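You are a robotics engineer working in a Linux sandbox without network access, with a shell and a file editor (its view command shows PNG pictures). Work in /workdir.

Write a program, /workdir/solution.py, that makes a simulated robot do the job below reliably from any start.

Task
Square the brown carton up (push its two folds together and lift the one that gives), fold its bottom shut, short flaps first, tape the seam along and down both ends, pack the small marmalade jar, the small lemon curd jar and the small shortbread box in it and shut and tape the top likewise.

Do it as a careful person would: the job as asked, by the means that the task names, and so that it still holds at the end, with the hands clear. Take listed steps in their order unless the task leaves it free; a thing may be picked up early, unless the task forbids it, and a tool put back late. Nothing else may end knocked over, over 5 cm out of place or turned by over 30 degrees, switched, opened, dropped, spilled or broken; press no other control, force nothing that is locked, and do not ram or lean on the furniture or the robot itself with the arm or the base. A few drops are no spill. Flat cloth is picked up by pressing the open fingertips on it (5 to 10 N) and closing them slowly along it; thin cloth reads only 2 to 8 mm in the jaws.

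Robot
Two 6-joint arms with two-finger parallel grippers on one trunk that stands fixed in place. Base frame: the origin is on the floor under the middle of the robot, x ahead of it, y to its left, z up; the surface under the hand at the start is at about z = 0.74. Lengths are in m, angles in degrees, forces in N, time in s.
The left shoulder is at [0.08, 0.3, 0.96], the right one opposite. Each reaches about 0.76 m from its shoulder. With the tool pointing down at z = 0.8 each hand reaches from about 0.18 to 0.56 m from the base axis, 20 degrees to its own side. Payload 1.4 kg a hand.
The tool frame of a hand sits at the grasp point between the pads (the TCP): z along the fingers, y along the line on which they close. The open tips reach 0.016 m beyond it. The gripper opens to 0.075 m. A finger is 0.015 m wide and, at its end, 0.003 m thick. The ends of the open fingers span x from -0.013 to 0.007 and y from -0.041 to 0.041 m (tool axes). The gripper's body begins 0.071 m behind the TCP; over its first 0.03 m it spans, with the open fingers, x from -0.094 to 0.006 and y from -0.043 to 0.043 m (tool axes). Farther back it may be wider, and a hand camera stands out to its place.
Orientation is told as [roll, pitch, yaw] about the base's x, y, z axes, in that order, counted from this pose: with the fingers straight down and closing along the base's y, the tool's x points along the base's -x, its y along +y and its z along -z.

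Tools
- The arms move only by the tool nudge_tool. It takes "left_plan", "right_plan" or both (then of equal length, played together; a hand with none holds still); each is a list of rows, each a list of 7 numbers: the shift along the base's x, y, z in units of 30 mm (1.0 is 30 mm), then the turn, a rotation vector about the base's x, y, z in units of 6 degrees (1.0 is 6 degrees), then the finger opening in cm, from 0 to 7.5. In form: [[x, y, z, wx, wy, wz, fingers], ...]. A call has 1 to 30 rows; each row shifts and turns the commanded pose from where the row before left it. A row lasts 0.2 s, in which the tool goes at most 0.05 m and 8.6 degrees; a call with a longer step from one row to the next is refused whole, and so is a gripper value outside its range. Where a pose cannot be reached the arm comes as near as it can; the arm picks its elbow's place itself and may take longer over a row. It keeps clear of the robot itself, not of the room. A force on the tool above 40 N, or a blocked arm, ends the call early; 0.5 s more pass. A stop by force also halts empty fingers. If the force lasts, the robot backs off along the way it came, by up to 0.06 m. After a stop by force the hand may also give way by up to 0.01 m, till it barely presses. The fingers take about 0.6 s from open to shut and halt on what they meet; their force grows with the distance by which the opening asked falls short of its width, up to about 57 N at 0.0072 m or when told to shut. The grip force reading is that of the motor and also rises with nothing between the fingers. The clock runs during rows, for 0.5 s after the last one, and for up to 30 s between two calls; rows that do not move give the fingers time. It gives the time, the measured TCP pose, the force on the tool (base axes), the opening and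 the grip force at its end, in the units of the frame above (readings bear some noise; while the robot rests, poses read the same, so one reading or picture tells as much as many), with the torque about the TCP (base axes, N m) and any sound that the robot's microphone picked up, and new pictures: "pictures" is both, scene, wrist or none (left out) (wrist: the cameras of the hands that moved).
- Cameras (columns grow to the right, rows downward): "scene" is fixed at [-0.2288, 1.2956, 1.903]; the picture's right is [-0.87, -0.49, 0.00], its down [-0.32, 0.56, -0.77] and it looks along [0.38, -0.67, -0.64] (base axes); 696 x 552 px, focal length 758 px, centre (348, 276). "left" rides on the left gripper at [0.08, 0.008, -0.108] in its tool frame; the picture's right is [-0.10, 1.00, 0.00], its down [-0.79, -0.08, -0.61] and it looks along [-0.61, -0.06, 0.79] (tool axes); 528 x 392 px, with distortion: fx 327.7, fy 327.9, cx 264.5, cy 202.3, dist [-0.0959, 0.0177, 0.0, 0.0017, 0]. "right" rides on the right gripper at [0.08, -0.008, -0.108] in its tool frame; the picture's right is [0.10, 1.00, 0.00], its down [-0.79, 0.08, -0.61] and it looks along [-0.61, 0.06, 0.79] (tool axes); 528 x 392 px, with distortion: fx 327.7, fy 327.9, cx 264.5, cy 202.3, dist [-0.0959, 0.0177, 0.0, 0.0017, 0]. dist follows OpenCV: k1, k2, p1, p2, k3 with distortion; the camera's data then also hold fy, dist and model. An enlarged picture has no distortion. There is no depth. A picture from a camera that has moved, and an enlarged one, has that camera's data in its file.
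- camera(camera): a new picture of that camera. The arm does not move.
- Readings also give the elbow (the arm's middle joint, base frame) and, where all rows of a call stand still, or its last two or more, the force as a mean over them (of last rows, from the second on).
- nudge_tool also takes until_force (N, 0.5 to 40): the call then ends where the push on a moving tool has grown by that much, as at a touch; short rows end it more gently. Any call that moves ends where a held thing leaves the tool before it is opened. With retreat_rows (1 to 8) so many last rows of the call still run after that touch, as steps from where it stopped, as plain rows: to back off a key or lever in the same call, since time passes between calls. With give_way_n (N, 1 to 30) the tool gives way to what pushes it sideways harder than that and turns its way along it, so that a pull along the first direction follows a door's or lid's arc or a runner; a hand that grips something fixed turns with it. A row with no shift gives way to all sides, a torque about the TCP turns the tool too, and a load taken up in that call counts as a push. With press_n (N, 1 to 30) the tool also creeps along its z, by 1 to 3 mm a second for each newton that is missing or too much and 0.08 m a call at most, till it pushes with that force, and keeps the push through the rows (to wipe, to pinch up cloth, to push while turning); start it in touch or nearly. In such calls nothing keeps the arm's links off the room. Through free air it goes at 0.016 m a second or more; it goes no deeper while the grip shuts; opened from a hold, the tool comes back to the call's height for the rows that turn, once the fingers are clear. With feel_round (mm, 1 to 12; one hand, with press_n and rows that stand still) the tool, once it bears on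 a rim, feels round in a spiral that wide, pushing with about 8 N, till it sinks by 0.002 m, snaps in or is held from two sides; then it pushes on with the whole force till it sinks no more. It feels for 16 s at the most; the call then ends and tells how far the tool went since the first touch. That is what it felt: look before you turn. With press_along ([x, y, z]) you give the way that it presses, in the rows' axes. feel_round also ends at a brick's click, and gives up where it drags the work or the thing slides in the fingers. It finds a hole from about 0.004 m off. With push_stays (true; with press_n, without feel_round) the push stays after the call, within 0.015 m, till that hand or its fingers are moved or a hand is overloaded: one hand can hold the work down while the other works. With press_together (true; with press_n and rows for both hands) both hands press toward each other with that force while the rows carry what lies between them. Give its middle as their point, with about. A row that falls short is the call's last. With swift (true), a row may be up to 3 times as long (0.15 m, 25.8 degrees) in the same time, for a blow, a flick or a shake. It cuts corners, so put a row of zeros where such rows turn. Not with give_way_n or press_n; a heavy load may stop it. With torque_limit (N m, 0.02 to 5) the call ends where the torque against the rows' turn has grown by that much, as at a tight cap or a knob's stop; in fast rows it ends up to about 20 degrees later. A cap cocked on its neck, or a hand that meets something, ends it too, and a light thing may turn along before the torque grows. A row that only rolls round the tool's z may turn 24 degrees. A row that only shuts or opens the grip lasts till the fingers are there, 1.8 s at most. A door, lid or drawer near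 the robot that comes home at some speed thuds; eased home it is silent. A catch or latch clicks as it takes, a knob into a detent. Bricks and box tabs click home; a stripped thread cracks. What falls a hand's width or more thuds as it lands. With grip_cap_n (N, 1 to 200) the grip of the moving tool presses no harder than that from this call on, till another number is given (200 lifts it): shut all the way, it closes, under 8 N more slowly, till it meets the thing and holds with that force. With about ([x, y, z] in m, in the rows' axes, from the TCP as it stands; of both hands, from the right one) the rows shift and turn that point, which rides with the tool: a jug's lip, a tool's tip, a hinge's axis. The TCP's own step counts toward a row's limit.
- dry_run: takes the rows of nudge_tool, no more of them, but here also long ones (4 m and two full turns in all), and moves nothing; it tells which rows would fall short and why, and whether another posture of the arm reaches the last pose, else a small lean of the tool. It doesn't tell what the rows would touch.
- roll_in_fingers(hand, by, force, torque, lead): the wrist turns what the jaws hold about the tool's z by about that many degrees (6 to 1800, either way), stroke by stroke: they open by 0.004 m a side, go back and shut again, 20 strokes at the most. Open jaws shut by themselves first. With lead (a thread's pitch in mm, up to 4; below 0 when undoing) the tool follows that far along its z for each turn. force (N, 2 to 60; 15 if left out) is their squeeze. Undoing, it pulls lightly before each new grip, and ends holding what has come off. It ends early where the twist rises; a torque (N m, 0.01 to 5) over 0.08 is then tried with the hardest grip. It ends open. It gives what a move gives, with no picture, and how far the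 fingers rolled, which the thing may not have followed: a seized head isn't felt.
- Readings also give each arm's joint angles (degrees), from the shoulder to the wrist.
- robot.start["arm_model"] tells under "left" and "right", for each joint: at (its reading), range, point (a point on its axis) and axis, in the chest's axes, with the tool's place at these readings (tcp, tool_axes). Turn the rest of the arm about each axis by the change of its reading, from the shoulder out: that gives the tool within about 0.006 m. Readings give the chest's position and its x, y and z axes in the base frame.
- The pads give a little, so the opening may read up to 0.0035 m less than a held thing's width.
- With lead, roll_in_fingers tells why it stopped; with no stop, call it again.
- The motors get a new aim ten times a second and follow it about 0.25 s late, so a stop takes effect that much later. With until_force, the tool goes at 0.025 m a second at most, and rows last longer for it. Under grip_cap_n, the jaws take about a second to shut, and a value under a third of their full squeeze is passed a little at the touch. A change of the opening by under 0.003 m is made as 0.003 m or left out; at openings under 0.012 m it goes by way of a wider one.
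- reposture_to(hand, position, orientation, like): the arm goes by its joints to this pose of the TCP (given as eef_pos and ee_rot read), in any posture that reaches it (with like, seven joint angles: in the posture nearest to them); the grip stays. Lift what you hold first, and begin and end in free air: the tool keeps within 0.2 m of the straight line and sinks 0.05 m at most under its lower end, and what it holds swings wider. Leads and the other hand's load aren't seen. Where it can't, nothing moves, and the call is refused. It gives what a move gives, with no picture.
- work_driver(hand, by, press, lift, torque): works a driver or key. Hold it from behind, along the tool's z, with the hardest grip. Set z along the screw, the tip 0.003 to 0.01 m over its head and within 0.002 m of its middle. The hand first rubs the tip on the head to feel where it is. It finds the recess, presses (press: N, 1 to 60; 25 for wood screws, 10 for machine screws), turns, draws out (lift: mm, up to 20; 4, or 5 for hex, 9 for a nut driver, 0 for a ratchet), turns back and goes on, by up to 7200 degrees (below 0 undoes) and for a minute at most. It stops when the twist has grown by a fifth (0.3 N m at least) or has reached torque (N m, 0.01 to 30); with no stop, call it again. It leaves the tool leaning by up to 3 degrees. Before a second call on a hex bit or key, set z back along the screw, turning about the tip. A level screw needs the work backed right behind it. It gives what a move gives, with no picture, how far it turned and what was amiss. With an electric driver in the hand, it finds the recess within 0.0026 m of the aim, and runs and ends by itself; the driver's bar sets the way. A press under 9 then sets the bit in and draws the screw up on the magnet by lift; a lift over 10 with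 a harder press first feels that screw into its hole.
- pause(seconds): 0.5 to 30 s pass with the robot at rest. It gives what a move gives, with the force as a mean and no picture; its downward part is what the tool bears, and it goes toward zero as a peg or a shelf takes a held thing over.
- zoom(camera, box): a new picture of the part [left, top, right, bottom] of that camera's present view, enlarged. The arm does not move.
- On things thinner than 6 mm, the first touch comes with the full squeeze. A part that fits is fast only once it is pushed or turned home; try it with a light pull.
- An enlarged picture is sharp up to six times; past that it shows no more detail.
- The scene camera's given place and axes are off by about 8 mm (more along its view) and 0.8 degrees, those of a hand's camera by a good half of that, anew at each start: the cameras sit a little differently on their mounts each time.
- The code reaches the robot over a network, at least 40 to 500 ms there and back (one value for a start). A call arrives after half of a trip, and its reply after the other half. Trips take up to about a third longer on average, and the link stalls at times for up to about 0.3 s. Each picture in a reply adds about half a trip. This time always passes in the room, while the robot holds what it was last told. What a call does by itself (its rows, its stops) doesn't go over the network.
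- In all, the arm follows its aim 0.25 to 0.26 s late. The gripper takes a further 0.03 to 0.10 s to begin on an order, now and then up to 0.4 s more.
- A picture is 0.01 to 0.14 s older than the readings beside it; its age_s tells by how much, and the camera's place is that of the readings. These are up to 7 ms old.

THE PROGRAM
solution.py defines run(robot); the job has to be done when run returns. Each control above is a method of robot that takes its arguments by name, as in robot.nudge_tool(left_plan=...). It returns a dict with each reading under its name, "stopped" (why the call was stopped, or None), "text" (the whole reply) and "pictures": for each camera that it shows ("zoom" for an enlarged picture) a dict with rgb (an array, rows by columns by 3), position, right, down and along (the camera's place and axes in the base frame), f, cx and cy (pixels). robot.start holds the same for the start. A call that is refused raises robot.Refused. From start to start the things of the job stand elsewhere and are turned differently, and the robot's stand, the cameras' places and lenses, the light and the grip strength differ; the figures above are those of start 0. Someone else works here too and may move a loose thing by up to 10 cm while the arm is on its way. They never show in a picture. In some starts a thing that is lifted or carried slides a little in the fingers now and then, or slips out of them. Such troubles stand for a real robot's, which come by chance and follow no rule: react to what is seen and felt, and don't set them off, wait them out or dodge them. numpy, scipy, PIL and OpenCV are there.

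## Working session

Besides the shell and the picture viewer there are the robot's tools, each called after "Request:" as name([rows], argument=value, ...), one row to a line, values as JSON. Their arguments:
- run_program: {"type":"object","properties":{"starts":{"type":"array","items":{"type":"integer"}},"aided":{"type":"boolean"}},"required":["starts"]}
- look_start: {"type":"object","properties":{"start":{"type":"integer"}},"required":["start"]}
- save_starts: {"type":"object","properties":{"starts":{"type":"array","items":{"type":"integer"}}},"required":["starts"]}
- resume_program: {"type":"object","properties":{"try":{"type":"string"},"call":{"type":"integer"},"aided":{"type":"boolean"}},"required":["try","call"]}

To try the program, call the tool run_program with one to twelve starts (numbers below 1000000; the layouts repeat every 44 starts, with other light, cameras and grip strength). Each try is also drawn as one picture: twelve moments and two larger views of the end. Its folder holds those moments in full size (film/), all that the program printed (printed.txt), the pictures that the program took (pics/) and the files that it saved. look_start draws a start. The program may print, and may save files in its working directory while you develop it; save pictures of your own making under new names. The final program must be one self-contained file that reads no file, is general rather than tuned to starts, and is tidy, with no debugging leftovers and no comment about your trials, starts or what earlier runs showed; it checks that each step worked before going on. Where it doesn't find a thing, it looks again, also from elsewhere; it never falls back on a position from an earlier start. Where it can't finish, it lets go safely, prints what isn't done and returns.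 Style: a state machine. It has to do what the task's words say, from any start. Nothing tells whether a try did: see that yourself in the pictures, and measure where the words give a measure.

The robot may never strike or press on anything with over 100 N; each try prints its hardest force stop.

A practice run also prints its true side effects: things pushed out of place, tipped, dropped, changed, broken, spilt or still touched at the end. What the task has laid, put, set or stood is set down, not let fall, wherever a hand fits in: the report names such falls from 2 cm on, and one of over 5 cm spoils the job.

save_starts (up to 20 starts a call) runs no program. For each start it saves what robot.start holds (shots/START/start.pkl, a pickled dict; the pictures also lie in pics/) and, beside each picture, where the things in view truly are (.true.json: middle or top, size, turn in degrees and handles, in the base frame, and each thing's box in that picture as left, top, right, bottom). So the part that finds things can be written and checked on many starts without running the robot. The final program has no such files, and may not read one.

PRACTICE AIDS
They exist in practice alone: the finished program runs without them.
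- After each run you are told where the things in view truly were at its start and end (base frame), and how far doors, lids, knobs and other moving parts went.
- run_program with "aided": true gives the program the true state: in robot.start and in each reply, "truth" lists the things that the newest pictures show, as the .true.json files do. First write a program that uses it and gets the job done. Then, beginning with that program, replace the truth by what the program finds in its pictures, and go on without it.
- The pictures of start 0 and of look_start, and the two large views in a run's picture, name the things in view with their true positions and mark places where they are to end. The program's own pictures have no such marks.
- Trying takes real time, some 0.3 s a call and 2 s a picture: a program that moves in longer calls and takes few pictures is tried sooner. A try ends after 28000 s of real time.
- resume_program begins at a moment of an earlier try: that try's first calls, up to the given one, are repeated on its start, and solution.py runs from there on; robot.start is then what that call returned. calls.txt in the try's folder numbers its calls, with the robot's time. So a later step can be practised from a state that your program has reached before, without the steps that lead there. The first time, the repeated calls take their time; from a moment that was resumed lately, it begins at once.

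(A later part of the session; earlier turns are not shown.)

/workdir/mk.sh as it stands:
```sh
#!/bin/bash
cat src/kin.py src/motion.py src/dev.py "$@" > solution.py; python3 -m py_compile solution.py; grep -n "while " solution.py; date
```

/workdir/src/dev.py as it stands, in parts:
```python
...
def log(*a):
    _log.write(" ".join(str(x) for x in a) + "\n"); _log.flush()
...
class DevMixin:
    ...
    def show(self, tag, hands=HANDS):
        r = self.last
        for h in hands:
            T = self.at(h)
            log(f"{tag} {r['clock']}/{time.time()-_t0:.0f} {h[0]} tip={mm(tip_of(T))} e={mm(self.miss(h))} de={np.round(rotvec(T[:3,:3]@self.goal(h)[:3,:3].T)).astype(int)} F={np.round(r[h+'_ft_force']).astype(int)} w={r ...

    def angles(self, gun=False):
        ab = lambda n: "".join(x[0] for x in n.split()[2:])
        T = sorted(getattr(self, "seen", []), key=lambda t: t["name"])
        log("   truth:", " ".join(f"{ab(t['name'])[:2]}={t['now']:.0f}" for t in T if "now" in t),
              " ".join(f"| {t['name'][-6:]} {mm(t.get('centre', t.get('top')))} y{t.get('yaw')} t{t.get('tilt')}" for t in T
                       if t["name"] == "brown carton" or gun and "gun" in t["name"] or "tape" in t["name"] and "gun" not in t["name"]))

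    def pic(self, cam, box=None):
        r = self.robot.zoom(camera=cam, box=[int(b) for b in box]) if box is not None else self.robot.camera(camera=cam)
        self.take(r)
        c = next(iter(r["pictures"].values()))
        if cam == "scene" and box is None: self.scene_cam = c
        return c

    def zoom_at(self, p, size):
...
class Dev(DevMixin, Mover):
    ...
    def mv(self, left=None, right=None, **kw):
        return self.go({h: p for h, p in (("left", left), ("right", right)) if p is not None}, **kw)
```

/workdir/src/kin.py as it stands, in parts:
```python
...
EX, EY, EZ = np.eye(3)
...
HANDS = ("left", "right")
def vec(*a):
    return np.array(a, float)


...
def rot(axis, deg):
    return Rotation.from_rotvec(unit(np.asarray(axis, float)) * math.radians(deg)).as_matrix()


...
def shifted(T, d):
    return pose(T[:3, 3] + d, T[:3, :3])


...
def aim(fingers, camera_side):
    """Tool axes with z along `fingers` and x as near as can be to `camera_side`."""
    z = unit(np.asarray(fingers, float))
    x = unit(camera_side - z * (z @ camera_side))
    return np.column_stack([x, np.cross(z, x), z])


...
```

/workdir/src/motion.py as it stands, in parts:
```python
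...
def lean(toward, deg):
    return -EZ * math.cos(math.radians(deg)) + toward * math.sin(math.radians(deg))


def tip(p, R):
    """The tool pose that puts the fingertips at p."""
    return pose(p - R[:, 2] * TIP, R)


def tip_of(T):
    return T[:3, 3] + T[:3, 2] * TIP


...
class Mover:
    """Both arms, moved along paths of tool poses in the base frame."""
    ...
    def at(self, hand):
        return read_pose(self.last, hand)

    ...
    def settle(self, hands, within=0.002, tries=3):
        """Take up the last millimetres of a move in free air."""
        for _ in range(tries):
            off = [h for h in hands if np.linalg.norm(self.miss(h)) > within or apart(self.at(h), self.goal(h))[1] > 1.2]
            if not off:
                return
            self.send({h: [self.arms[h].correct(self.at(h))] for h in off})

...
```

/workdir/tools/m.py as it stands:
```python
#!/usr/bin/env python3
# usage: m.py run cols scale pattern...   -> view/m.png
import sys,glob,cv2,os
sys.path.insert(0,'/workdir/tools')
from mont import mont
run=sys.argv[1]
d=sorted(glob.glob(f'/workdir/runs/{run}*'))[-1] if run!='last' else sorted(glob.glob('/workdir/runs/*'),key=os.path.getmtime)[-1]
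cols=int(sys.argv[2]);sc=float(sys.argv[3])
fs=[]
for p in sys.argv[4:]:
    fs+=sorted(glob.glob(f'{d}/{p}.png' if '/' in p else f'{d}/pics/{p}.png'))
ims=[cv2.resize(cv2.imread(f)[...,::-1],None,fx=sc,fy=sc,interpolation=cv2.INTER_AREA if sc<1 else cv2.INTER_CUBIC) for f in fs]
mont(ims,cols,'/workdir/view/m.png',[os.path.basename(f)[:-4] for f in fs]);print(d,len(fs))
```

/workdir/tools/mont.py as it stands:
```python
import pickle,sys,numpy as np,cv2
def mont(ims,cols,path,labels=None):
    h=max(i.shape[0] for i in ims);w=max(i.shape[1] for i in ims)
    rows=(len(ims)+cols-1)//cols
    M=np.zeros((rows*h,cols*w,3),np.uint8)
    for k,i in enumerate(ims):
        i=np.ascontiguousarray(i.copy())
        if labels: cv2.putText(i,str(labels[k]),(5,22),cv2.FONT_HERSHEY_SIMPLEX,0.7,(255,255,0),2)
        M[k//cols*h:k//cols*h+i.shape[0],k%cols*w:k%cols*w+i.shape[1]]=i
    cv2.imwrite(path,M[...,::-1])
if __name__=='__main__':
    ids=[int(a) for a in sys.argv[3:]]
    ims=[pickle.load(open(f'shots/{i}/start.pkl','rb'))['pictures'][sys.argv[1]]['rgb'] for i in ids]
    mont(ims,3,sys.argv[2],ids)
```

```bash
cd /workdir; ./L; tools/m.py last 3 0.85 '*_zoom'
```

```text
touch 5.4/5 l tip=[434 189 741] e=[ 3  1 11] de=[0 0 1] F=[-6  0 11] w=0.0
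touch 5.4/5 r tip=[ 403 -179  737] e=[4 2 7] de=[ 1 -1  0] F=[ 0 -2  8] w=0.0
in 9.7/11 l tip=[435 178 742] e=[6 6 1] de=[ 0 -1  1] F=[4 6 6] w=0.0
in 9.7/11 r tip=[ 400 -164  741] e=[ 0 -1 -3] de=[0 0 0] F=[ 6 -2 -4] w=0.0
gap 0.3433719519805056
F6 11.5/16 l tip=[434 172 743] e=[5 1 2] de=[-1  0  1] F=[3 9 7] w=0.0
F6 11.5/16 r tip=[ 401 -160  741] e=[ 0  3 -2] de=[0 0 0] F=[ 5 -6 -6] w=0.0
gap 0.3335395912458271
F12 12.7/19 l tip=[434 171 743] e=[ 4 -1  2] de=[-1  0  1] F=[ 5 16  8] w=0.0
F12 12.7/19 r tip=[ 401 -158  744] e=[1 5 0] de=[ 0 -1  0] F=[  7 -11  -6] w=0.0
gap 0.33002392447347656
F18 13.8/20 l tip=[434 169 743] e=[ 4 -3  2] de=[-1  0  1] F=[ 4 20  6] w=0.0
F18 13.8/20 r tip=[ 402 -156  745] e=[1 7 1] de=[ 0 -1  0] F=[  4 -17   0] w=0.0
gap 0.3266495781744937
   truth: bb=0 bt=0 bw=178 fb=0 ft=0 lb=0 lt=0 lw=2 | carton [425  76 742] y-95.0 t0
lift 16.3/27 l tip=[433 167 744] e=[ 3 -5  3] de=[-1  0  1] F=[ 2 19  7] w=0.0
lift 16.3/27 r tip=[ 402 -156  776] e=[1 7 2] de=[0 0 0] F=[ -2 -15  -4] w=0.0
gap 0.3247148824871135
   truth: bb=0 bt=0 bw=178 fb=0 ft=0 lb=0 lt=0 lw=2 | carton [425  75 752] y-95.0 t6
/workdir/runs/013_start17 6
```

View /workdir/view/m.png

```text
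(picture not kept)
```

```bash
cd /workdir
cat > exp/e4.py <<'E'
def run(robot):
    d=Dev(robot)
    c=d.truth['carton']; u=rot(EZ,c['yaw'])@EX; w=np.cross(EZ,u); C=vec(c['centre'][0],c['centre'][1],0.74)
    LF=C-0.1*u; H=C+0.1*u
    RL=aim(lean(u,33),-w); RR=aim(lean(-u,30),-w)
    L0=tip(LF-0.015*u+EZ*0.02,RL); R0=tip(H+0.155*u+EZ*0.02,RR)
    d.mv(left=[shifted(L0,EZ*0.1),L0],right=[shifted(R0,EZ*0.1),R0],grip=0,free=True)
    d.settle(HANDS,0.003,1)
    d.mv(left=shifted(L0,-EZ*0.03),right=shifted(R0,-EZ*0.03),step=0.008); d.show('touch')
    z={h:tip_of(d.at(h))[2] for h in HANDS}
    gap=lambda: (tip_of(d.at('right'))-tip_of(d.at('left')))@u
    for beta,up in ((30,0.010),(5,0.007)):
        RR=aim(lean(-u,beta),-w)
        L1=tip(LF-0.015*u+EZ*(z['left']-0.74+0.002),RL); R1=tip(H+0.155*u+EZ*(z['right']-0.74+up),RR)
        d.mv(left=L1,right=R1,step=0.01); d.settle(HANDS,0.0015,2)
        L2=shifted(L1,u*0.016-EZ*0.002); R2=shifted(R1,-u*0.018)
        d.mv(left=L2,right=R2,step=0.006); d.show('in')
        g0=gap(); log('gap',g0)
        opened=False
        for F in (8,16,24,30):
            d.mv(left=(L2,u*F-EZ*2),right=(R2,-u*F)); d.show(f'F{F}'); log('gap',gap())
            if gap()<g0-0.015-F*0.0007: opened=True; break
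        d.pic('right',[150,80,380,250]); d.angles()
        d.mv(left=(L2,u*F-EZ*2),right=(shifted(R2,EZ*0.02),-u*F),step=0.006); d.show('lift'); log('gap',gap()); d.zoom_at(H,0.5); d.angles()
        if opened or gap()<g0-0.02-F*0.0007: break
        d.mv(left=[(L2,u*10),L2],right=[(R2,-u*10),R2],step=0.01)
E
./mk.sh exp/e4.py
```

```text
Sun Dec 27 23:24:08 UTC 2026
```

Request:
run_program(starts=[17], aided=true)

```text
start 17: the program ran to its end; ended at 13 s after 11 calls; force stops 0; side effects: gr carton left is still touched; picture: runs/014_start17/film.png
truly, at the start (base frame, m): brown carton middle [0.421, 0.073, 0.742], turned -95.0 degrees; small marmalade jar middle [0.397, 0.376, 0.771], turned 36.0 degrees; brown carton inside top [0.382, 0.076, 0.813], turned -95.0 degrees; small lemon curd jar middle [0.524, 0.442, 0.771], turned 104.0 degrees; small shortbread box middle [0.574, -0.13, 0.76], turned 68.0 degrees; brown carton back bottom flap middle [0.329, -0.06, 0.751], turned to 0.0 degrees (shut 90.0, open 0.0); brown carton left bottom flap middle [0.346, 0.109, 0.748], turned to 0.0 degrees (shut 90.0, open 0.0); brown carton back wall middle [0.41, -0.067, 0.751], turned to 178.0 degrees (shut 90.0, open 0.0); brown carton front bottom flap middle [0.34, 0.079, 0.742], turned to 0.0 degrees (shut 90.0, open 0.0); brown carton left wall middle [0.424, 0.103, 0.748], turned to 2.0 degrees (shut 90.0, open 0.0); brown carton back top flap middle [0.491, -0.073, 0.751], turned to 0.0 degrees (shut 90.0, open 0.0); brown carton left top flap middle [0.501, 0.097, 0.748], turned to 0.0 degrees (shut 90.0, open 0.0); brown carton front top flap middle [0.502, 0.066, 0.742], turned to 0.0 degrees (shut 90.0, open 0.0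); red tape gun middle [0.532, -0.289, 0.769], turned 3.0 degrees
truly, at the end (base frame, m): brown carton middle [0.417, 0.047, 0.744], turned -94.0 degrees; small marmalade jar middle [0.397, 0.376, 0.771], turned 36.0 degrees; brown carton inside top [0.377, 0.049, 0.816], turned -94.0 degrees; small lemon curd jar middle [0.524, 0.442, 0.771], turned 104.0 degrees; small shortbread box middle [0.574, -0.13, 0.76], turned 68.0 degrees; brown carton right wall middle [0.405, -0.122, 0.743], turned to 2.0 degrees (shut 90.0, open 0.0); brown carton back wall middle [0.407, -0.092, 0.75], turned to 178.0 degrees (shut 90.0, open 0.0); brown carton left wall middle [0.419, 0.077, 0.751], turned to 2.0 degrees (shut 90.0, open 0.0); brown carton right top flap middle [0.482, -0.128, 0.743], turned to -0.0 degrees (shut 90.0, open 0.0); brown carton right bottom flap middle [0.328, -0.117, 0.743], turned to -0.0 degrees (shut 90.0, open 0.0); brown carton back top flap middle [0.488, -0.098, 0.75], turned to 0.0 degrees (shut 90.0, open 0.0); brown carton back bottom flap middle [0.326, -0.087, 0.75], turned to 0.0 degrees (shut 90.0, open 0.0); brown carton left top flap middle [0.496, 0.072, 0.751], turned to 0.0 degrees (shut 90.0, open 0.0); brown carton left bottom flap middle [0.342, 0.083, 0.751], turned to 0.0 degrees (shut 90.0, open 0.0); brown carton front top flap middle [0.498, 0.041, 0.744], turned to 0.0 degrees (shut 90.0, open 0.0); brown carton front bottom flap middle [0.336, 0.053, 0.744], turned to 0.0 degrees (shut 90.0, open 0.0)
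truly, parts that move: brown carton back bottom flap turns from 90 (shut) to 0 (open) degrees: 0 at the start, 0 to 0 on the way, 0 at the end; brown carton left bottom flap turns from 90 (shut) to 0 (open) degrees: 0 at the start, 0 to 0 on the way, 0 at the end; brown carton back wall turns from 90 (shut) to 0 (open) degrees: 178 at the start, 178 to 178 on the way, 178 at the end; brown carton front bottom flap turns from 90 (shut) to 0 (open) degrees: 0 at the start, 0 to 0 on the way, 0 at the end; brown carton left wall turns from 90 (shut) to 0 (open) degrees: 2 at the start, 2 to 2 on the way, 2 at the end; brown carton back top flap turns from 90 (shut) to 0 (open) degrees: 0 at the start, 0 to 0 on the way, 0 at the end; brown carton left top flap turns from 90 (shut) to 0 (open) degrees: 0 at the start, 0 to 0 on the way, 0 at the end; brown carton front top flap turns from 90 (shut) to 0 (open) degrees: 0 at the start, 0 to 0 on the way, 0 at the end
```

```bash
cd /workdir; ./L; tools/m.py last 4 0.7 '*_zoom'
```

```text
touch 5.4/6 l tip=[433 186 742] e=[ 2 -1 12] de=[-2  0  1] F=[-2  1  9] w=0.0
touch 5.4/6 r tip=[ 405 -179  737] e=[6 2 7] de=[ 0 -1  0] F=[-1 -2  8] w=0.0
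in 9.8/12 l tip=[431 184 743] e=[ 1 12  1] de=[2 1 1] F=[10  5  0] w=0.0
in 9.8/12 r tip=[ 405 -165  748] e=[ 4 -2  1] de=[ 0 -1  0] F=[-7 -1  4] w=0.0
gap 0.3498322752916335
F8 11.2/14 l tip=[428 147 749] e=[ -2 -24   7] de=[-2  0 -1] F=[ 6  0 -1] w=0.0
F8 11.2/14 r tip=[ 408 -138  758] e=[ 8 25 11] de=[ 5 -2  1] F=[-6 -1  4] w=0.0
gap 0.28613738352144286
   truth: bb=0 bt=0 bw=178 fb=0 ft=0 lb=0 lt=0 lw=2 rw=2 | carton [417  48 744] y-94.0 t1
lift 13.0/18 l tip=[427 146 750] e=[ -2 -25   8] de=[-3  0 -1] F=[ 5  1 -2] w=0.0
lift 13.0/18 r tip=[ 404 -138  772] e=[ 4 25  5] de=[5 0 1] F=[-1 -1 -6] w=0.0
gap 0.2850114013540512
   truth: bb=0 bt=0 bw=178 fb=0 ft=0 lb=0 lt=0 lw=2 | carton [417  47 744] y-94.0 t1
/workdir/runs/014_start17 2
```

View /workdir/view/m.png

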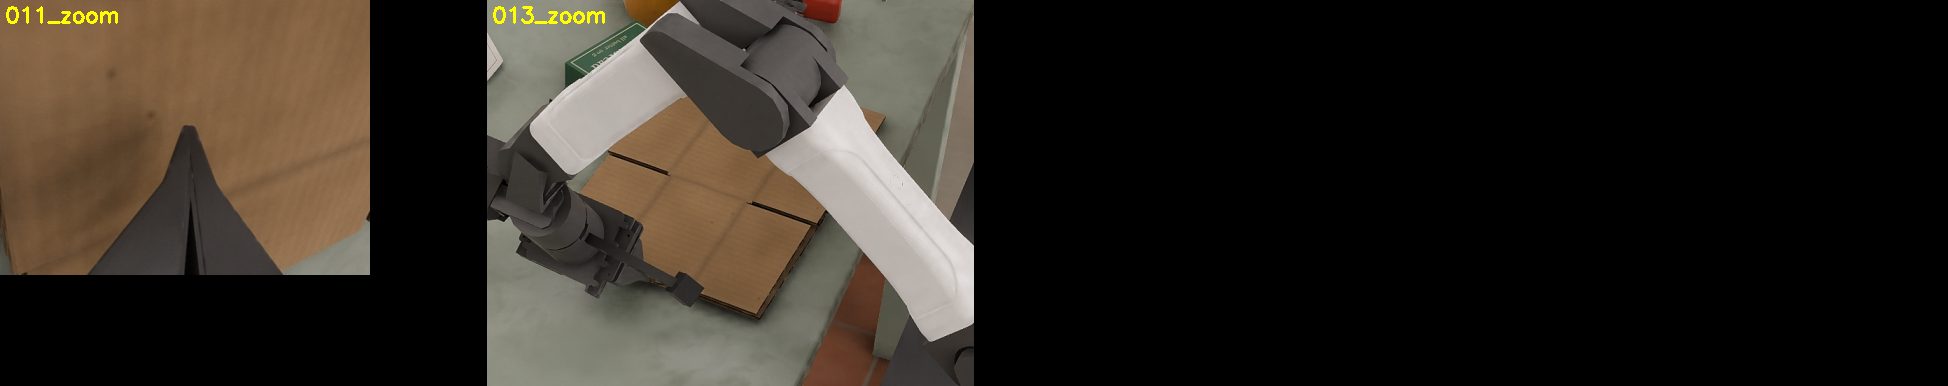

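```bash
cd /workdir; ls; cat mk.sh; cat L
```

```text
L
__pycache__
exp
mk.sh
pics
runs
shots
solution.py
src
start0
tools
view
#!/bin/bash
cat src/kin.py src/motion.py src/dev.py "$@" > solution.py; python3 -m py_compile solution.py; grep -n "while " solution.py; date
#!/bin/bash
cat $(ls -dt /workdir/runs/* | head -1)/log.txt
```

```bash
cd /workdir; cat src/kin.py src/motion.py src/dev.py
```

```text
import math

import cv2
import numpy as np
from scipy.optimize import least_squares
from scipy.spatial.transform import Rotation

# ---------------------------------------------------------------- geometry

EX, EY, EZ = np.eye(3)
DOWN = np.diag([-1.0, 1.0, -1.0])
HANDS = ("left", "right")


def vec(*a):
    return np.array(a, float)


def unit(v):
    return v / np.linalg.norm(v)


def rot(axis, deg):
    return Rotation.from_rotvec(unit(np.asarray(axis, float)) * math.radians(deg)).as_matrix()


def rotvec(R):
    return Rotation.from_matrix(R).as_rotvec(degrees=True)


def from_rotvec(w):
    return Rotation.from_rotvec(w, degrees=True).as_matrix()


def wrap(a, period=360.0):
    return (a + period / 2) % period - period / 2


def pose(p, R=None):
    T = np.eye(4)
    T[:3, 3] = p
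    if R is not None:
        T[:3, :3] = R
    return T


def shifted(T, d):
    return pose(T[:3, 3] + d, T[:3, :3])


def turned(T, point, axis, deg):
    R = rot(axis, deg)
    return pose(point + R @ (T[:3, 3] - point), R @ T[:3, :3])


def apply(T, pts):
    return np.asarray(pts, float) @ T[:3, :3].T + T[:3, 3]


def blend(A, B, t):
    w = rotvec(B[:3, :3] @ A[:3, :3].T)
    return pose(A[:3, 3] + t * (B[:3, 3] - A[:3, 3]), from_rotvec(t * w) @ A[:3, :3])


def apart(A, B):
    """Distance and angle between two poses."""
    return (np.linalg.norm(A[:3, 3] - B[:3, 3]), np.linalg.norm(rotvec(A[:3, :3] @ B[:3, :3].T)))


def aim(fingers, camera_side):
    """Tool axes with z along `fingers` and x as near as can be to `camera_side`."""
    z = unit(np.asarray(fingers, float))
    x = unit(camera_side - z * (z @ camera_side))
    return np.column_stack([x, np.cross(z, x), z])


def downward(yaw=0.0):
    return rot(EZ, yaw) @ DOWN


# ---------------------------------------------------------------- arm kinematics

SIDE = {"left": 1.0, "right": -1.0}
JOINT_RANGE = np.array([[-148, 173], [-88, 118], [2, 175], [-88, 88], [2, 178], [-118, 118]], float)
UPPER_ARM, FOREARM, WRIST_DROP = 0.264, math.hypot(0.245, 0.06), 0.074
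FOREARM_BEND = math.atan2(0.06, 0.245)
WRIST_IN_TOOL = vec(-0.044, 0.0, -0.1664)


def solve_arm(hand, T):
    """Joint angles for a tool pose, with the places of shoulder, elbow and wrist; None if out of reach."""
    R = T[:3, :3]
    wrist = T[:3, 3] + R @ WRIST_IN_TOOL
    foot = vec(0.06, 0.3 * SIDE[hand], 0.96)
    d = wrist - foot
    q1 = math.atan2(d[1], d[0])
    out, across = vec(math.cos(q1), math.sin(q1), 0), vec(-math.sin(q1), math.cos(q1), 0)
    z = R[:, 2]
    sideways = math.asin(max(-1.0, min(1.0, z @ across)))
    pitch = math.atan2(-(z @ out), -z[2])
    r = d @ out - 0.02 + WRIST_DROP * math.sin(pitch)
    h = d[2] + WRIST_DROP * math.cos(pitch)
    c = (r * r + h * h - UPPER_ARM ** 2 - FOREARM ** 2) / (2 * UPPER_ARM * FOREARM)
    if abs(c) > 1:
        return None
    bend = math.acos(c)
    q2 = math.atan2(r, h) - math.atan2(FOREARM * math.sin(bend), UPPER_ARM + FOREARM * math.cos(bend))
    q3 = bend + FOREARM_BEND
    q4 = math.pi + pitch - q2 - q3
    x0 = -out * math.cos(pitch) + EZ * math.sin(pitch)
    roll = math.atan2(np.cross(x0, R[:, 0]) @ z, x0 @ R[:, 0])
    s = SIDE[hand]
    q = np.degrees([-s * q1, q2, q3, q4, math.pi / 2 + s * sideways, -s * roll])
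    shoulder = foot + 0.02 * out
    elbow = shoulder + UPPER_ARM * (out * math.sin(q2) + EZ * math.cos(q2))
    return q, np.array([shoulder, elbow, shoulder + r * out + h * EZ, wrist])


def joint_margin(hand, T):
    """Degrees left to the nearest joint stop in this pose; negative where it cannot be reached."""
    found = solve_arm(hand, T)
    if found is None:
        return -90.0
    q = found[0]
    return float(min((q - JOINT_RANGE[:, 0]).min(), (JOINT_RANGE[:, 1] - q).min(), q[2] - 25))


def read_pose(reply, hand):
    R = Rotation.from_euler("xyz", reply[hand + "_ee_rot"], degrees=True).as_matrix() @ DOWN
    return pose(reply[hand + "_eef_pos"], R)


def arm_frames(hand, q):
    """Tool pose for joint angles, with a point on each joint's axis and that axis."""
    s = SIDE[hand]
    R = rot(EZ, -s * q[0])
    p = vec(0.06, 0.3 * s, 0.96)
    points, axes = [p], [-s * EZ]
    links = ((vec(0.02, 0, 0), EY, q[1]), (vec(0, 0, UPPER_ARM), EY, q[2] - 90), (vec(0.245, 0, 0.06), EY, q[3] - 90),
             (vec(0, 0, -WRIST_DROP), s * EX, q[4] - 90), (np.zeros(3), s * EZ, q[5]))
    for offset, axis, angle in links:
        p = p + R @ offset
        points.append(p)
        axes.append(R @ axis)
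        R = R @ rot(axis, angle)
    R = R @ DOWN
    return pose(p - R @ WRIST_IN_TOOL, R), np.array(points), np.array(axes)


def jacobian(hand, q):
    T, points, axes = arm_frames(hand, q)
    return np.vstack([np.cross(axes, T[:3, 3] - points).T, axes.T])


# ---------------------------------------------------------------- moving the arms

class Trouble(Exception):
    """A step cannot go on as planned."""


TIP = 0.016
JOINT_LAG = vec(0.4, 1.1, 1.0, 1.2, 1.4, 1.0)
JOINT_STIFFNESS = vec(80, 80, 80, 10, 10, 10)


def lean(toward, deg):
    return -EZ * math.cos(math.radians(deg)) + toward * math.sin(math.radians(deg))


def tip(p, R):
    """The tool pose that puts the fingertips at p."""
    return pose(p - R[:, 2] * TIP, R)


def tip_of(T):
    return T[:3, 3] + T[:3, 2] * TIP


class Arm:
    """One arm: where it is wanted, what it was told, and how far each joint must be led against its friction."""

    def __init__(self, hand, reply):
        self.hand = hand
        self.grip = min(7.5, round(reply[hand + "_gripper_width"] * 100, 1))
        self.bias = np.zeros(6)
        self.lag = JOINT_LAG.copy()
        self.push_point = vec(0, 0, TIP)
        self.load, self.load_point = 0.0, np.zeros(3)
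        self.forget(read_pose(reply, hand))

    def forget(self, T):
        self.goal, self.told = T, T
        self.q = self.joints(T)
        self.way = np.zeros(6)
        self.trim = np.zeros(6)
        self.run = np.zeros(6)
        self.push = np.zeros(3)

    def joints(self, T):
        found = solve_arm(self.hand, T)
        if found is None:
            raise Trouble(f"the {self.hand} hand cannot reach {np.round(T[:3, 3], 3)}")
        return found[0]

    def order(self):
        R, weight = self.goal[:3, :3], self.load * EZ
        wrench = np.r_[self.push + weight, np.cross(R @ self.push_point, self.push) + np.cross(R @ self.load_point, weight)]
        give = np.degrees(jacobian(self.hand, self.q).T @ wrench / JOINT_STIFFNESS)
        q = self.q + self.bias + self.way * self.lag + self.trim + give
        return arm_frames(self.hand, np.clip(q, JOINT_RANGE[:, 0] + 0.5, JOINT_RANGE[:, 1] - 0.5))[0]

    def head_for(self, T, push):
        """The order that brings the arm one step on, to T, pushing there with the given force."""
        q = self.joints(T)
        dq = q - self.q
        self.run = np.where(self.run * dq >= 0, self.run + dq, dq)
        flips = (np.abs(self.run) > 0.15) & (np.sign(self.run) != self.way)
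        self.way = np.where(flips, np.sign(self.run), self.way)
        self.trim[flips] = 0
        self.q, self.goal, self.push = q, T, push
        return self.order()

    def learn(self, T):
        """Take in how a move through free air ended."""
        short = np.clip(self.q - self.joints(T), -2, 2)
        went = np.abs(self.run) > 2.0
        self.bias += np.where(went, 0.35 * short, 0)
        self.lag = np.clip(self.lag + np.where(went, 0.25 * short * self.way, 0), 0.5 * JOINT_LAG, 1.8 * JOINT_LAG)

    def correct(self, T):
        """The order that takes up what is left between T and the goal."""
        short = self.q - self.joints(T)
        off = np.abs(short) > 0.12
        back = off & (np.sign(short) != self.way)
        self.trim = np.where(back, 0, self.trim + np.where(off, short, 0))
        self.way = np.where(back, np.sign(short), self.way)
        self.run = np.where(back, 0, self.run)
        return self.order()


class Mover:
    """Both arms, moved along paths of tool poses in the base frame."""

    def __init__(self, robot):
        self.robot = robot
        self.last = robot.start
        self.arms = {h: Arm(h, robot.start) for h in HANDS}

    def take(self, reply):
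        self.last = reply
        return reply

    def at(self, hand):
        return read_pose(self.last, hand)

    def goal(self, hand):
        return self.arms[hand].goal

    def width(self, hand):
        return self.last[hand + "_gripper_width"]

    def miss(self, hand):
        """How far the fingertips are from where they were sent."""
        return tip_of(self.at(hand)) - tip_of(self.goal(hand))

    def send(self, orders, **options):
        """Play lists of orders, one for each hand; False if a call was cut short."""
        hands = list(orders)
        rows, told = {h: [] for h in hands}, {h: [self.arms[h].told] for h in hands}
        for ends in zip(*orders.values()):
            starts = [told[h][-1] for h in hands]
            gaps = np.array([apart(A, B) for A, B in zip(starts, ends)])
            n = max(1, math.ceil((gaps / (0.048, 8.3)).max()))
            for h, A, B in zip(hands, starts, ends):
                step = [*((B[:3, 3] - A[:3, 3]) / 0.03 / n), *(rotvec(B[:3, :3] @ A[:3, :3].T) / 6 / n), self.arms[h].grip]
                rows[h] += [[float(x) for x in step]] * n
                told[h] += [blend(A, B, (i + 1) / n) for i in range(n)]
        total = len(rows[hands[0]])
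        size = math.ceil(total / math.ceil(total / 30))
        for a in range(0, total, size):
            reply = self.take(self.robot.nudge_tool(**{h + "_plan": rows[h][a:a + size] for h in hands}, **options))
            if reply["stopped"] or "out of reach" in reply["text"]:
                for h in hands:
                    self.arms[h].forget(self.at(h))
                return False
            for h in hands:
                self.arms[h].told = told[h][min(total, a + size)]
        return True

    def go(self, paths, step=0.03, deg=5.5, grip=None, rest=0, free=False, **options):
        """Move hands in step through their lists of stations: poses, or pairs of a pose and a force to push with."""
        paths = {h: [s if isinstance(s, tuple) else (s, np.zeros(3)) for s in (p if isinstance(p, list) else [p])]
                 for h, p in paths.items()}
        steps = {h: [(self.goal(h), self.arms[h].push)] for h in paths}
        for i in range(max(map(len, paths.values()))):
            legs = {h: (*steps[h][-1], *p[min(i, len(p) - 1)]) for h, p in paths.items()}
            sizes = np.array([(*apart(A, B), np.linalg.norm(g - f)) for A, f, B, g in legs.values()])
            n = max(1, math.ceil((sizes / (step, deg, 3.0)).max() - 1e-6))
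            for h, (A, f, B, g) in legs.items():
                steps[h] += [(blend(A, B, t), f + t * (g - f)) for t in np.arange(1, n + 1) / n]
        for h in paths:
            for T, _ in steps[h]:
                self.arms[h].joints(T)
            if grip is not None:
                self.arms[h].grip = grip
        orders = {h: [self.arms[h].head_for(*s) for s in p[1:] + p[-1:] * rest] for h, p in steps.items()}
        done = self.send(orders, **options)
        if done and free:
            for h in paths:
                self.arms[h].learn(self.at(h))
        return done

    def settle(self, hands, within=0.002, tries=3):
        """Take up the last millimetres of a move in free air."""
        for _ in range(tries):
            off = [h for h in hands if np.linalg.norm(self.miss(h)) > within or apart(self.at(h), self.goal(h))[1] > 1.2]
            if not off:
                return
            self.send({h: [self.arms[h].correct(self.at(h))] for h in off})

    def fingers(self, hand, opening, **options):
        self.arms[hand].grip = opening
        self.send({hand: [self.arms[hand].told] * 3}, **options)
        return self.width(hand)


# ---- dev only
import json, pickle, faulthandler, time
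faulthandler.dump_traceback_later(1500, exit=True)
np.set_printoptions(precision=4, suppress=True, linewidth=200)
_t0 = time.time()
_log = open("log.txt", "w")
def log(*a):
    _log.write(" ".join(str(x) for x in a) + "\n"); _log.flush()
def save(name, obj):
    pickle.dump(obj, open(name + ".pkl", "wb"))
def mm(v): return np.round(np.asarray(v) * 1000).astype(int)

class DevMixin:
    truth = None
    def take(self, r):
        if self.truth is None: self.truth = {}
        if "left_eef_pos" in r: self.last = r
        if "truth" in r:
            self.seen = r["truth"] or []
            for t in self.seen:
                self.truth[t["name"].replace("brown ", "").replace("small ", "")] = t
        if "left_eef_pos" in r:
            extra = [l for l in r["text"].split("\n") if not l.startswith(("left_", "right_", "clock", "chest", "left joints", "right joints"))]
            if extra or r["stopped"]: log("   >>", r["clock"], r["stopped"], extra)
        return r

    def show(self, tag, hands=HANDS):
        r = self.last
        for h in hands:
            T = self.at(h)
            log(f"{tag} {r['clock']}/{time.time()-_t0:.0f} {h[0]} tip={mm(tip_of(T))} e={mm(self.miss(h))} de={np.round(rotvec(T[:3,:3]@self.goal(h)[:3,:3].T)).astype(int)} F={np.round(r[h+'_ft_force']).astype(int)} w={r[h+'_gripper_width']*1000:.1f}")

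    def angles(self, gun=False):
        ab = lambda n: "".join(x[0] for x in n.split()[2:])
        T = sorted(getattr(self, "seen", []), key=lambda t: t["name"])
        log("   truth:", " ".join(f"{ab(t['name'])[:2]}={t['now']:.0f}" for t in T if "now" in t),
              " ".join(f"| {t['name'][-6:]} {mm(t.get('centre', t.get('top')))} y{t.get('yaw')} t{t.get('tilt')}" for t in T
                       if t["name"] == "brown carton" or gun and "gun" in t["name"] or "tape" in t["name"] and "gun" not in t["name"]))

    def pic(self, cam, box=None):
        r = self.robot.zoom(camera=cam, box=[int(b) for b in box]) if box is not None else self.robot.camera(camera=cam)
        self.take(r)
        c = next(iter(r["pictures"].values()))
        if cam == "scene" and box is None: self.scene_cam = c
        return c

    def zoom_at(self, p, size):
        c = getattr(self, "scene_cam", None) or self.robot.start["pictures"].get("scene") or self.pic("scene")
        d = np.asarray(p) - c["position"]
        z = d @ c["along"]
        u, v = c["cx"] + c["f"] * (d @ c["right"]) / z, c["cy"] + c["f"] * (d @ c["down"]) / z
        w = min(c["f"] * size / z / 2, 347)
        u = min(max(u, w), 696 - w); hh = w * 552 / 696; v = min(max(v, hh), 552 - hh)
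        return self.pic("scene", [u - w, v - hh, u + w, v + hh])

class Dev(DevMixin, Mover):
    def __init__(self, robot):
        Mover.__init__(self, robot); self.take(robot.start)
    def mv(self, left=None, right=None, **kw):
        return self.go({h: p for h, p in (("left", left), ("right", right)) if p is not None}, **kw)
```

```bash
cd /workdir; cat exp/e4.py; cat tools/m.py; cat tools/cam.py; ls runs; ls runs/014_start17
```

```text
def run(robot):
    d=Dev(robot)
    c=d.truth['carton']; u=rot(EZ,c['yaw'])@EX; w=np.cross(EZ,u); C=vec(c['centre'][0],c['centre'][1],0.74)
    LF=C-0.1*u; H=C+0.1*u
    RL=aim(lean(u,33),-w); RR=aim(lean(-u,30),-w)
    L0=tip(LF-0.015*u+EZ*0.02,RL); R0=tip(H+0.155*u+EZ*0.02,RR)
    d.mv(left=[shifted(L0,EZ*0.1),L0],right=[shifted(R0,EZ*0.1),R0],grip=0,free=True)
    d.settle(HANDS,0.003,1)
    d.mv(left=shifted(L0,-EZ*0.03),right=shifted(R0,-EZ*0.03),step=0.008); d.show('touch')
    z={h:tip_of(d.at(h))[2] for h in HANDS}
    gap=lambda: (tip_of(d.at('right'))-tip_of(d.at('left')))@u
    for beta,up in ((30,0.010),(5,0.007)):
        RR=aim(lean(-u,beta),-w)
        L1=tip(LF-0.015*u+EZ*(z['left']-0.74+0.002),RL); R1=tip(H+0.155*u+EZ*(z['right']-0.74+up),RR)
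        d.mv(left=L1,right=R1,step=0.01); d.settle(HANDS,0.0015,2)
        L2=shifted(L1,u*0.016-EZ*0.002); R2=shifted(R1,-u*0.018)
        d.mv(left=L2,right=R2,step=0.006); d.show('in')
        g0=gap(); log('gap',g0)
        opened=False
        for F in (8,16,24,30):
            d.mv(left=(L2,u*F-EZ*2),right=(R2,-u*F)); d.show(f'F{F}'); log('gap',gap())
            if gap()<g0-0.015-F*0.0007: opened=True; break
        d.pic('right',[150,80,380,250]); d.angles()
        d.mv(left=(L2,u*F-EZ*2),right=(shifted(R2,EZ*0.02),-u*F),step=0.006); d.show('lift'); log('gap',gap()); d.zoom_at(H,0.5); d.angles()
        if opened or gap()<g0-0.02-F*0.0007: break
        d.mv(left=[(L2,u*10),L2],right=[(R2,-u*10),R2],step=0.01)
#!/usr/bin/env python3
# usage: m.py run cols scale pattern...   -> view/m.png
import sys,glob,cv2,os
sys.path.insert(0,'/workdir/tools')
from mont import mont
run=sys.argv[1]
d=sorted(glob.glob(f'/workdir/runs/{run}*'))[-1] if run!='last' else sorted(glob.glob('/workdir/runs/*'),key=os.path.getmtime)[-1]
cols=int(sys.argv[2]);sc=float(sys.argv[3])
fs=[]
for p in sys.argv[4:]:
    fs+=sorted(glob.glob(f'{d}/{p}.png' if '/' in p else f'{d}/pics/{p}.png'))
ims=[cv2.resize(cv2.imread(f)[...,::-1],None,fx=sc,fy=sc,interpolation=cv2.INTER_AREA if sc<1 else cv2.INTER_CUBIC) for f in fs]
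mont(ims,cols,'/workdir/view/m.png',[os.path.basename(f)[:-4] for f in fs]);print(d,len(fs))
import json,cv2,numpy as np
def load(path):
    c=json.load(open(path+'.json'));c={k:(np.array(v) if isinstance(v,list) else v) for k,v in c.items()}
    c['rgb']=cv2.imread(path+'.png')[...,::-1];return c
def proj(c,P):
    d=np.asarray(P,float)-c['position'];z=d@c['along'];x=d@c['right']/z;y=d@c['down']/z
    if 'dist' in c:
        k1,k2,p1,p2,k3=c['dist'];r2=x*x+y*y;k=1+k1*r2+k2*r2**2+k3*r2**3
        x,y=x*k+2*p1*x*y+p2*(r2+2*x*x),y*k+p1*(r2+2*y*y)+2*p2*x*y
    return np.stack([c['cx']+c['f']*x,c['cy']+c.get('fy',c['f'])*y],-1)
def rect(c,o,ex,ey,xr,yr,res=0.0005,grid=0.02):
    xs=np.arange(xr[0],xr[1],res);ys=np.arange(yr[1],yr[0],-res)
    P=np.asarray(o)+xs[None,:,None]*ex+ys[:,None,None]*ey
    uv=proj(c,P).astype(np.float32)-0.5
    im=cv2.remap(np.ascontiguousarray(c['rgb']),uv[...,0],uv[...,1],cv2.INTER_CUBIC)
    if grid:
        for x in np.arange(np.ceil(xr[0]/grid)*grid,xr[1],grid):
            u=int(round((x-xr[0])/res));im[::4,min(u,im.shape[1]-1)]=255;cv2.putText(im,f'{x*1000:.0f}',(u+2,12),0,0.4,(255,255,0),1)
        for y in np.arange(np.ceil(yr[0]/grid)*grid,yr[1],grid):
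            v=int(round((yr[1]-y)/res));im[min(v,im.shape[0]-1),::4]=255;cv2.putText(im,f'{y*1000:.0f}',(2,v-2),0,0.4,(255,255,0),1)
    return im
004_start1
005_start1
006_start42
007_start42
008_start2
009_start2
010_start17
011_start17
011_start18
011_start33
012_start5
013_start17
014_start17
calls.txt
film
film.png
log.txt
pics
printed.txt
solution.py
```

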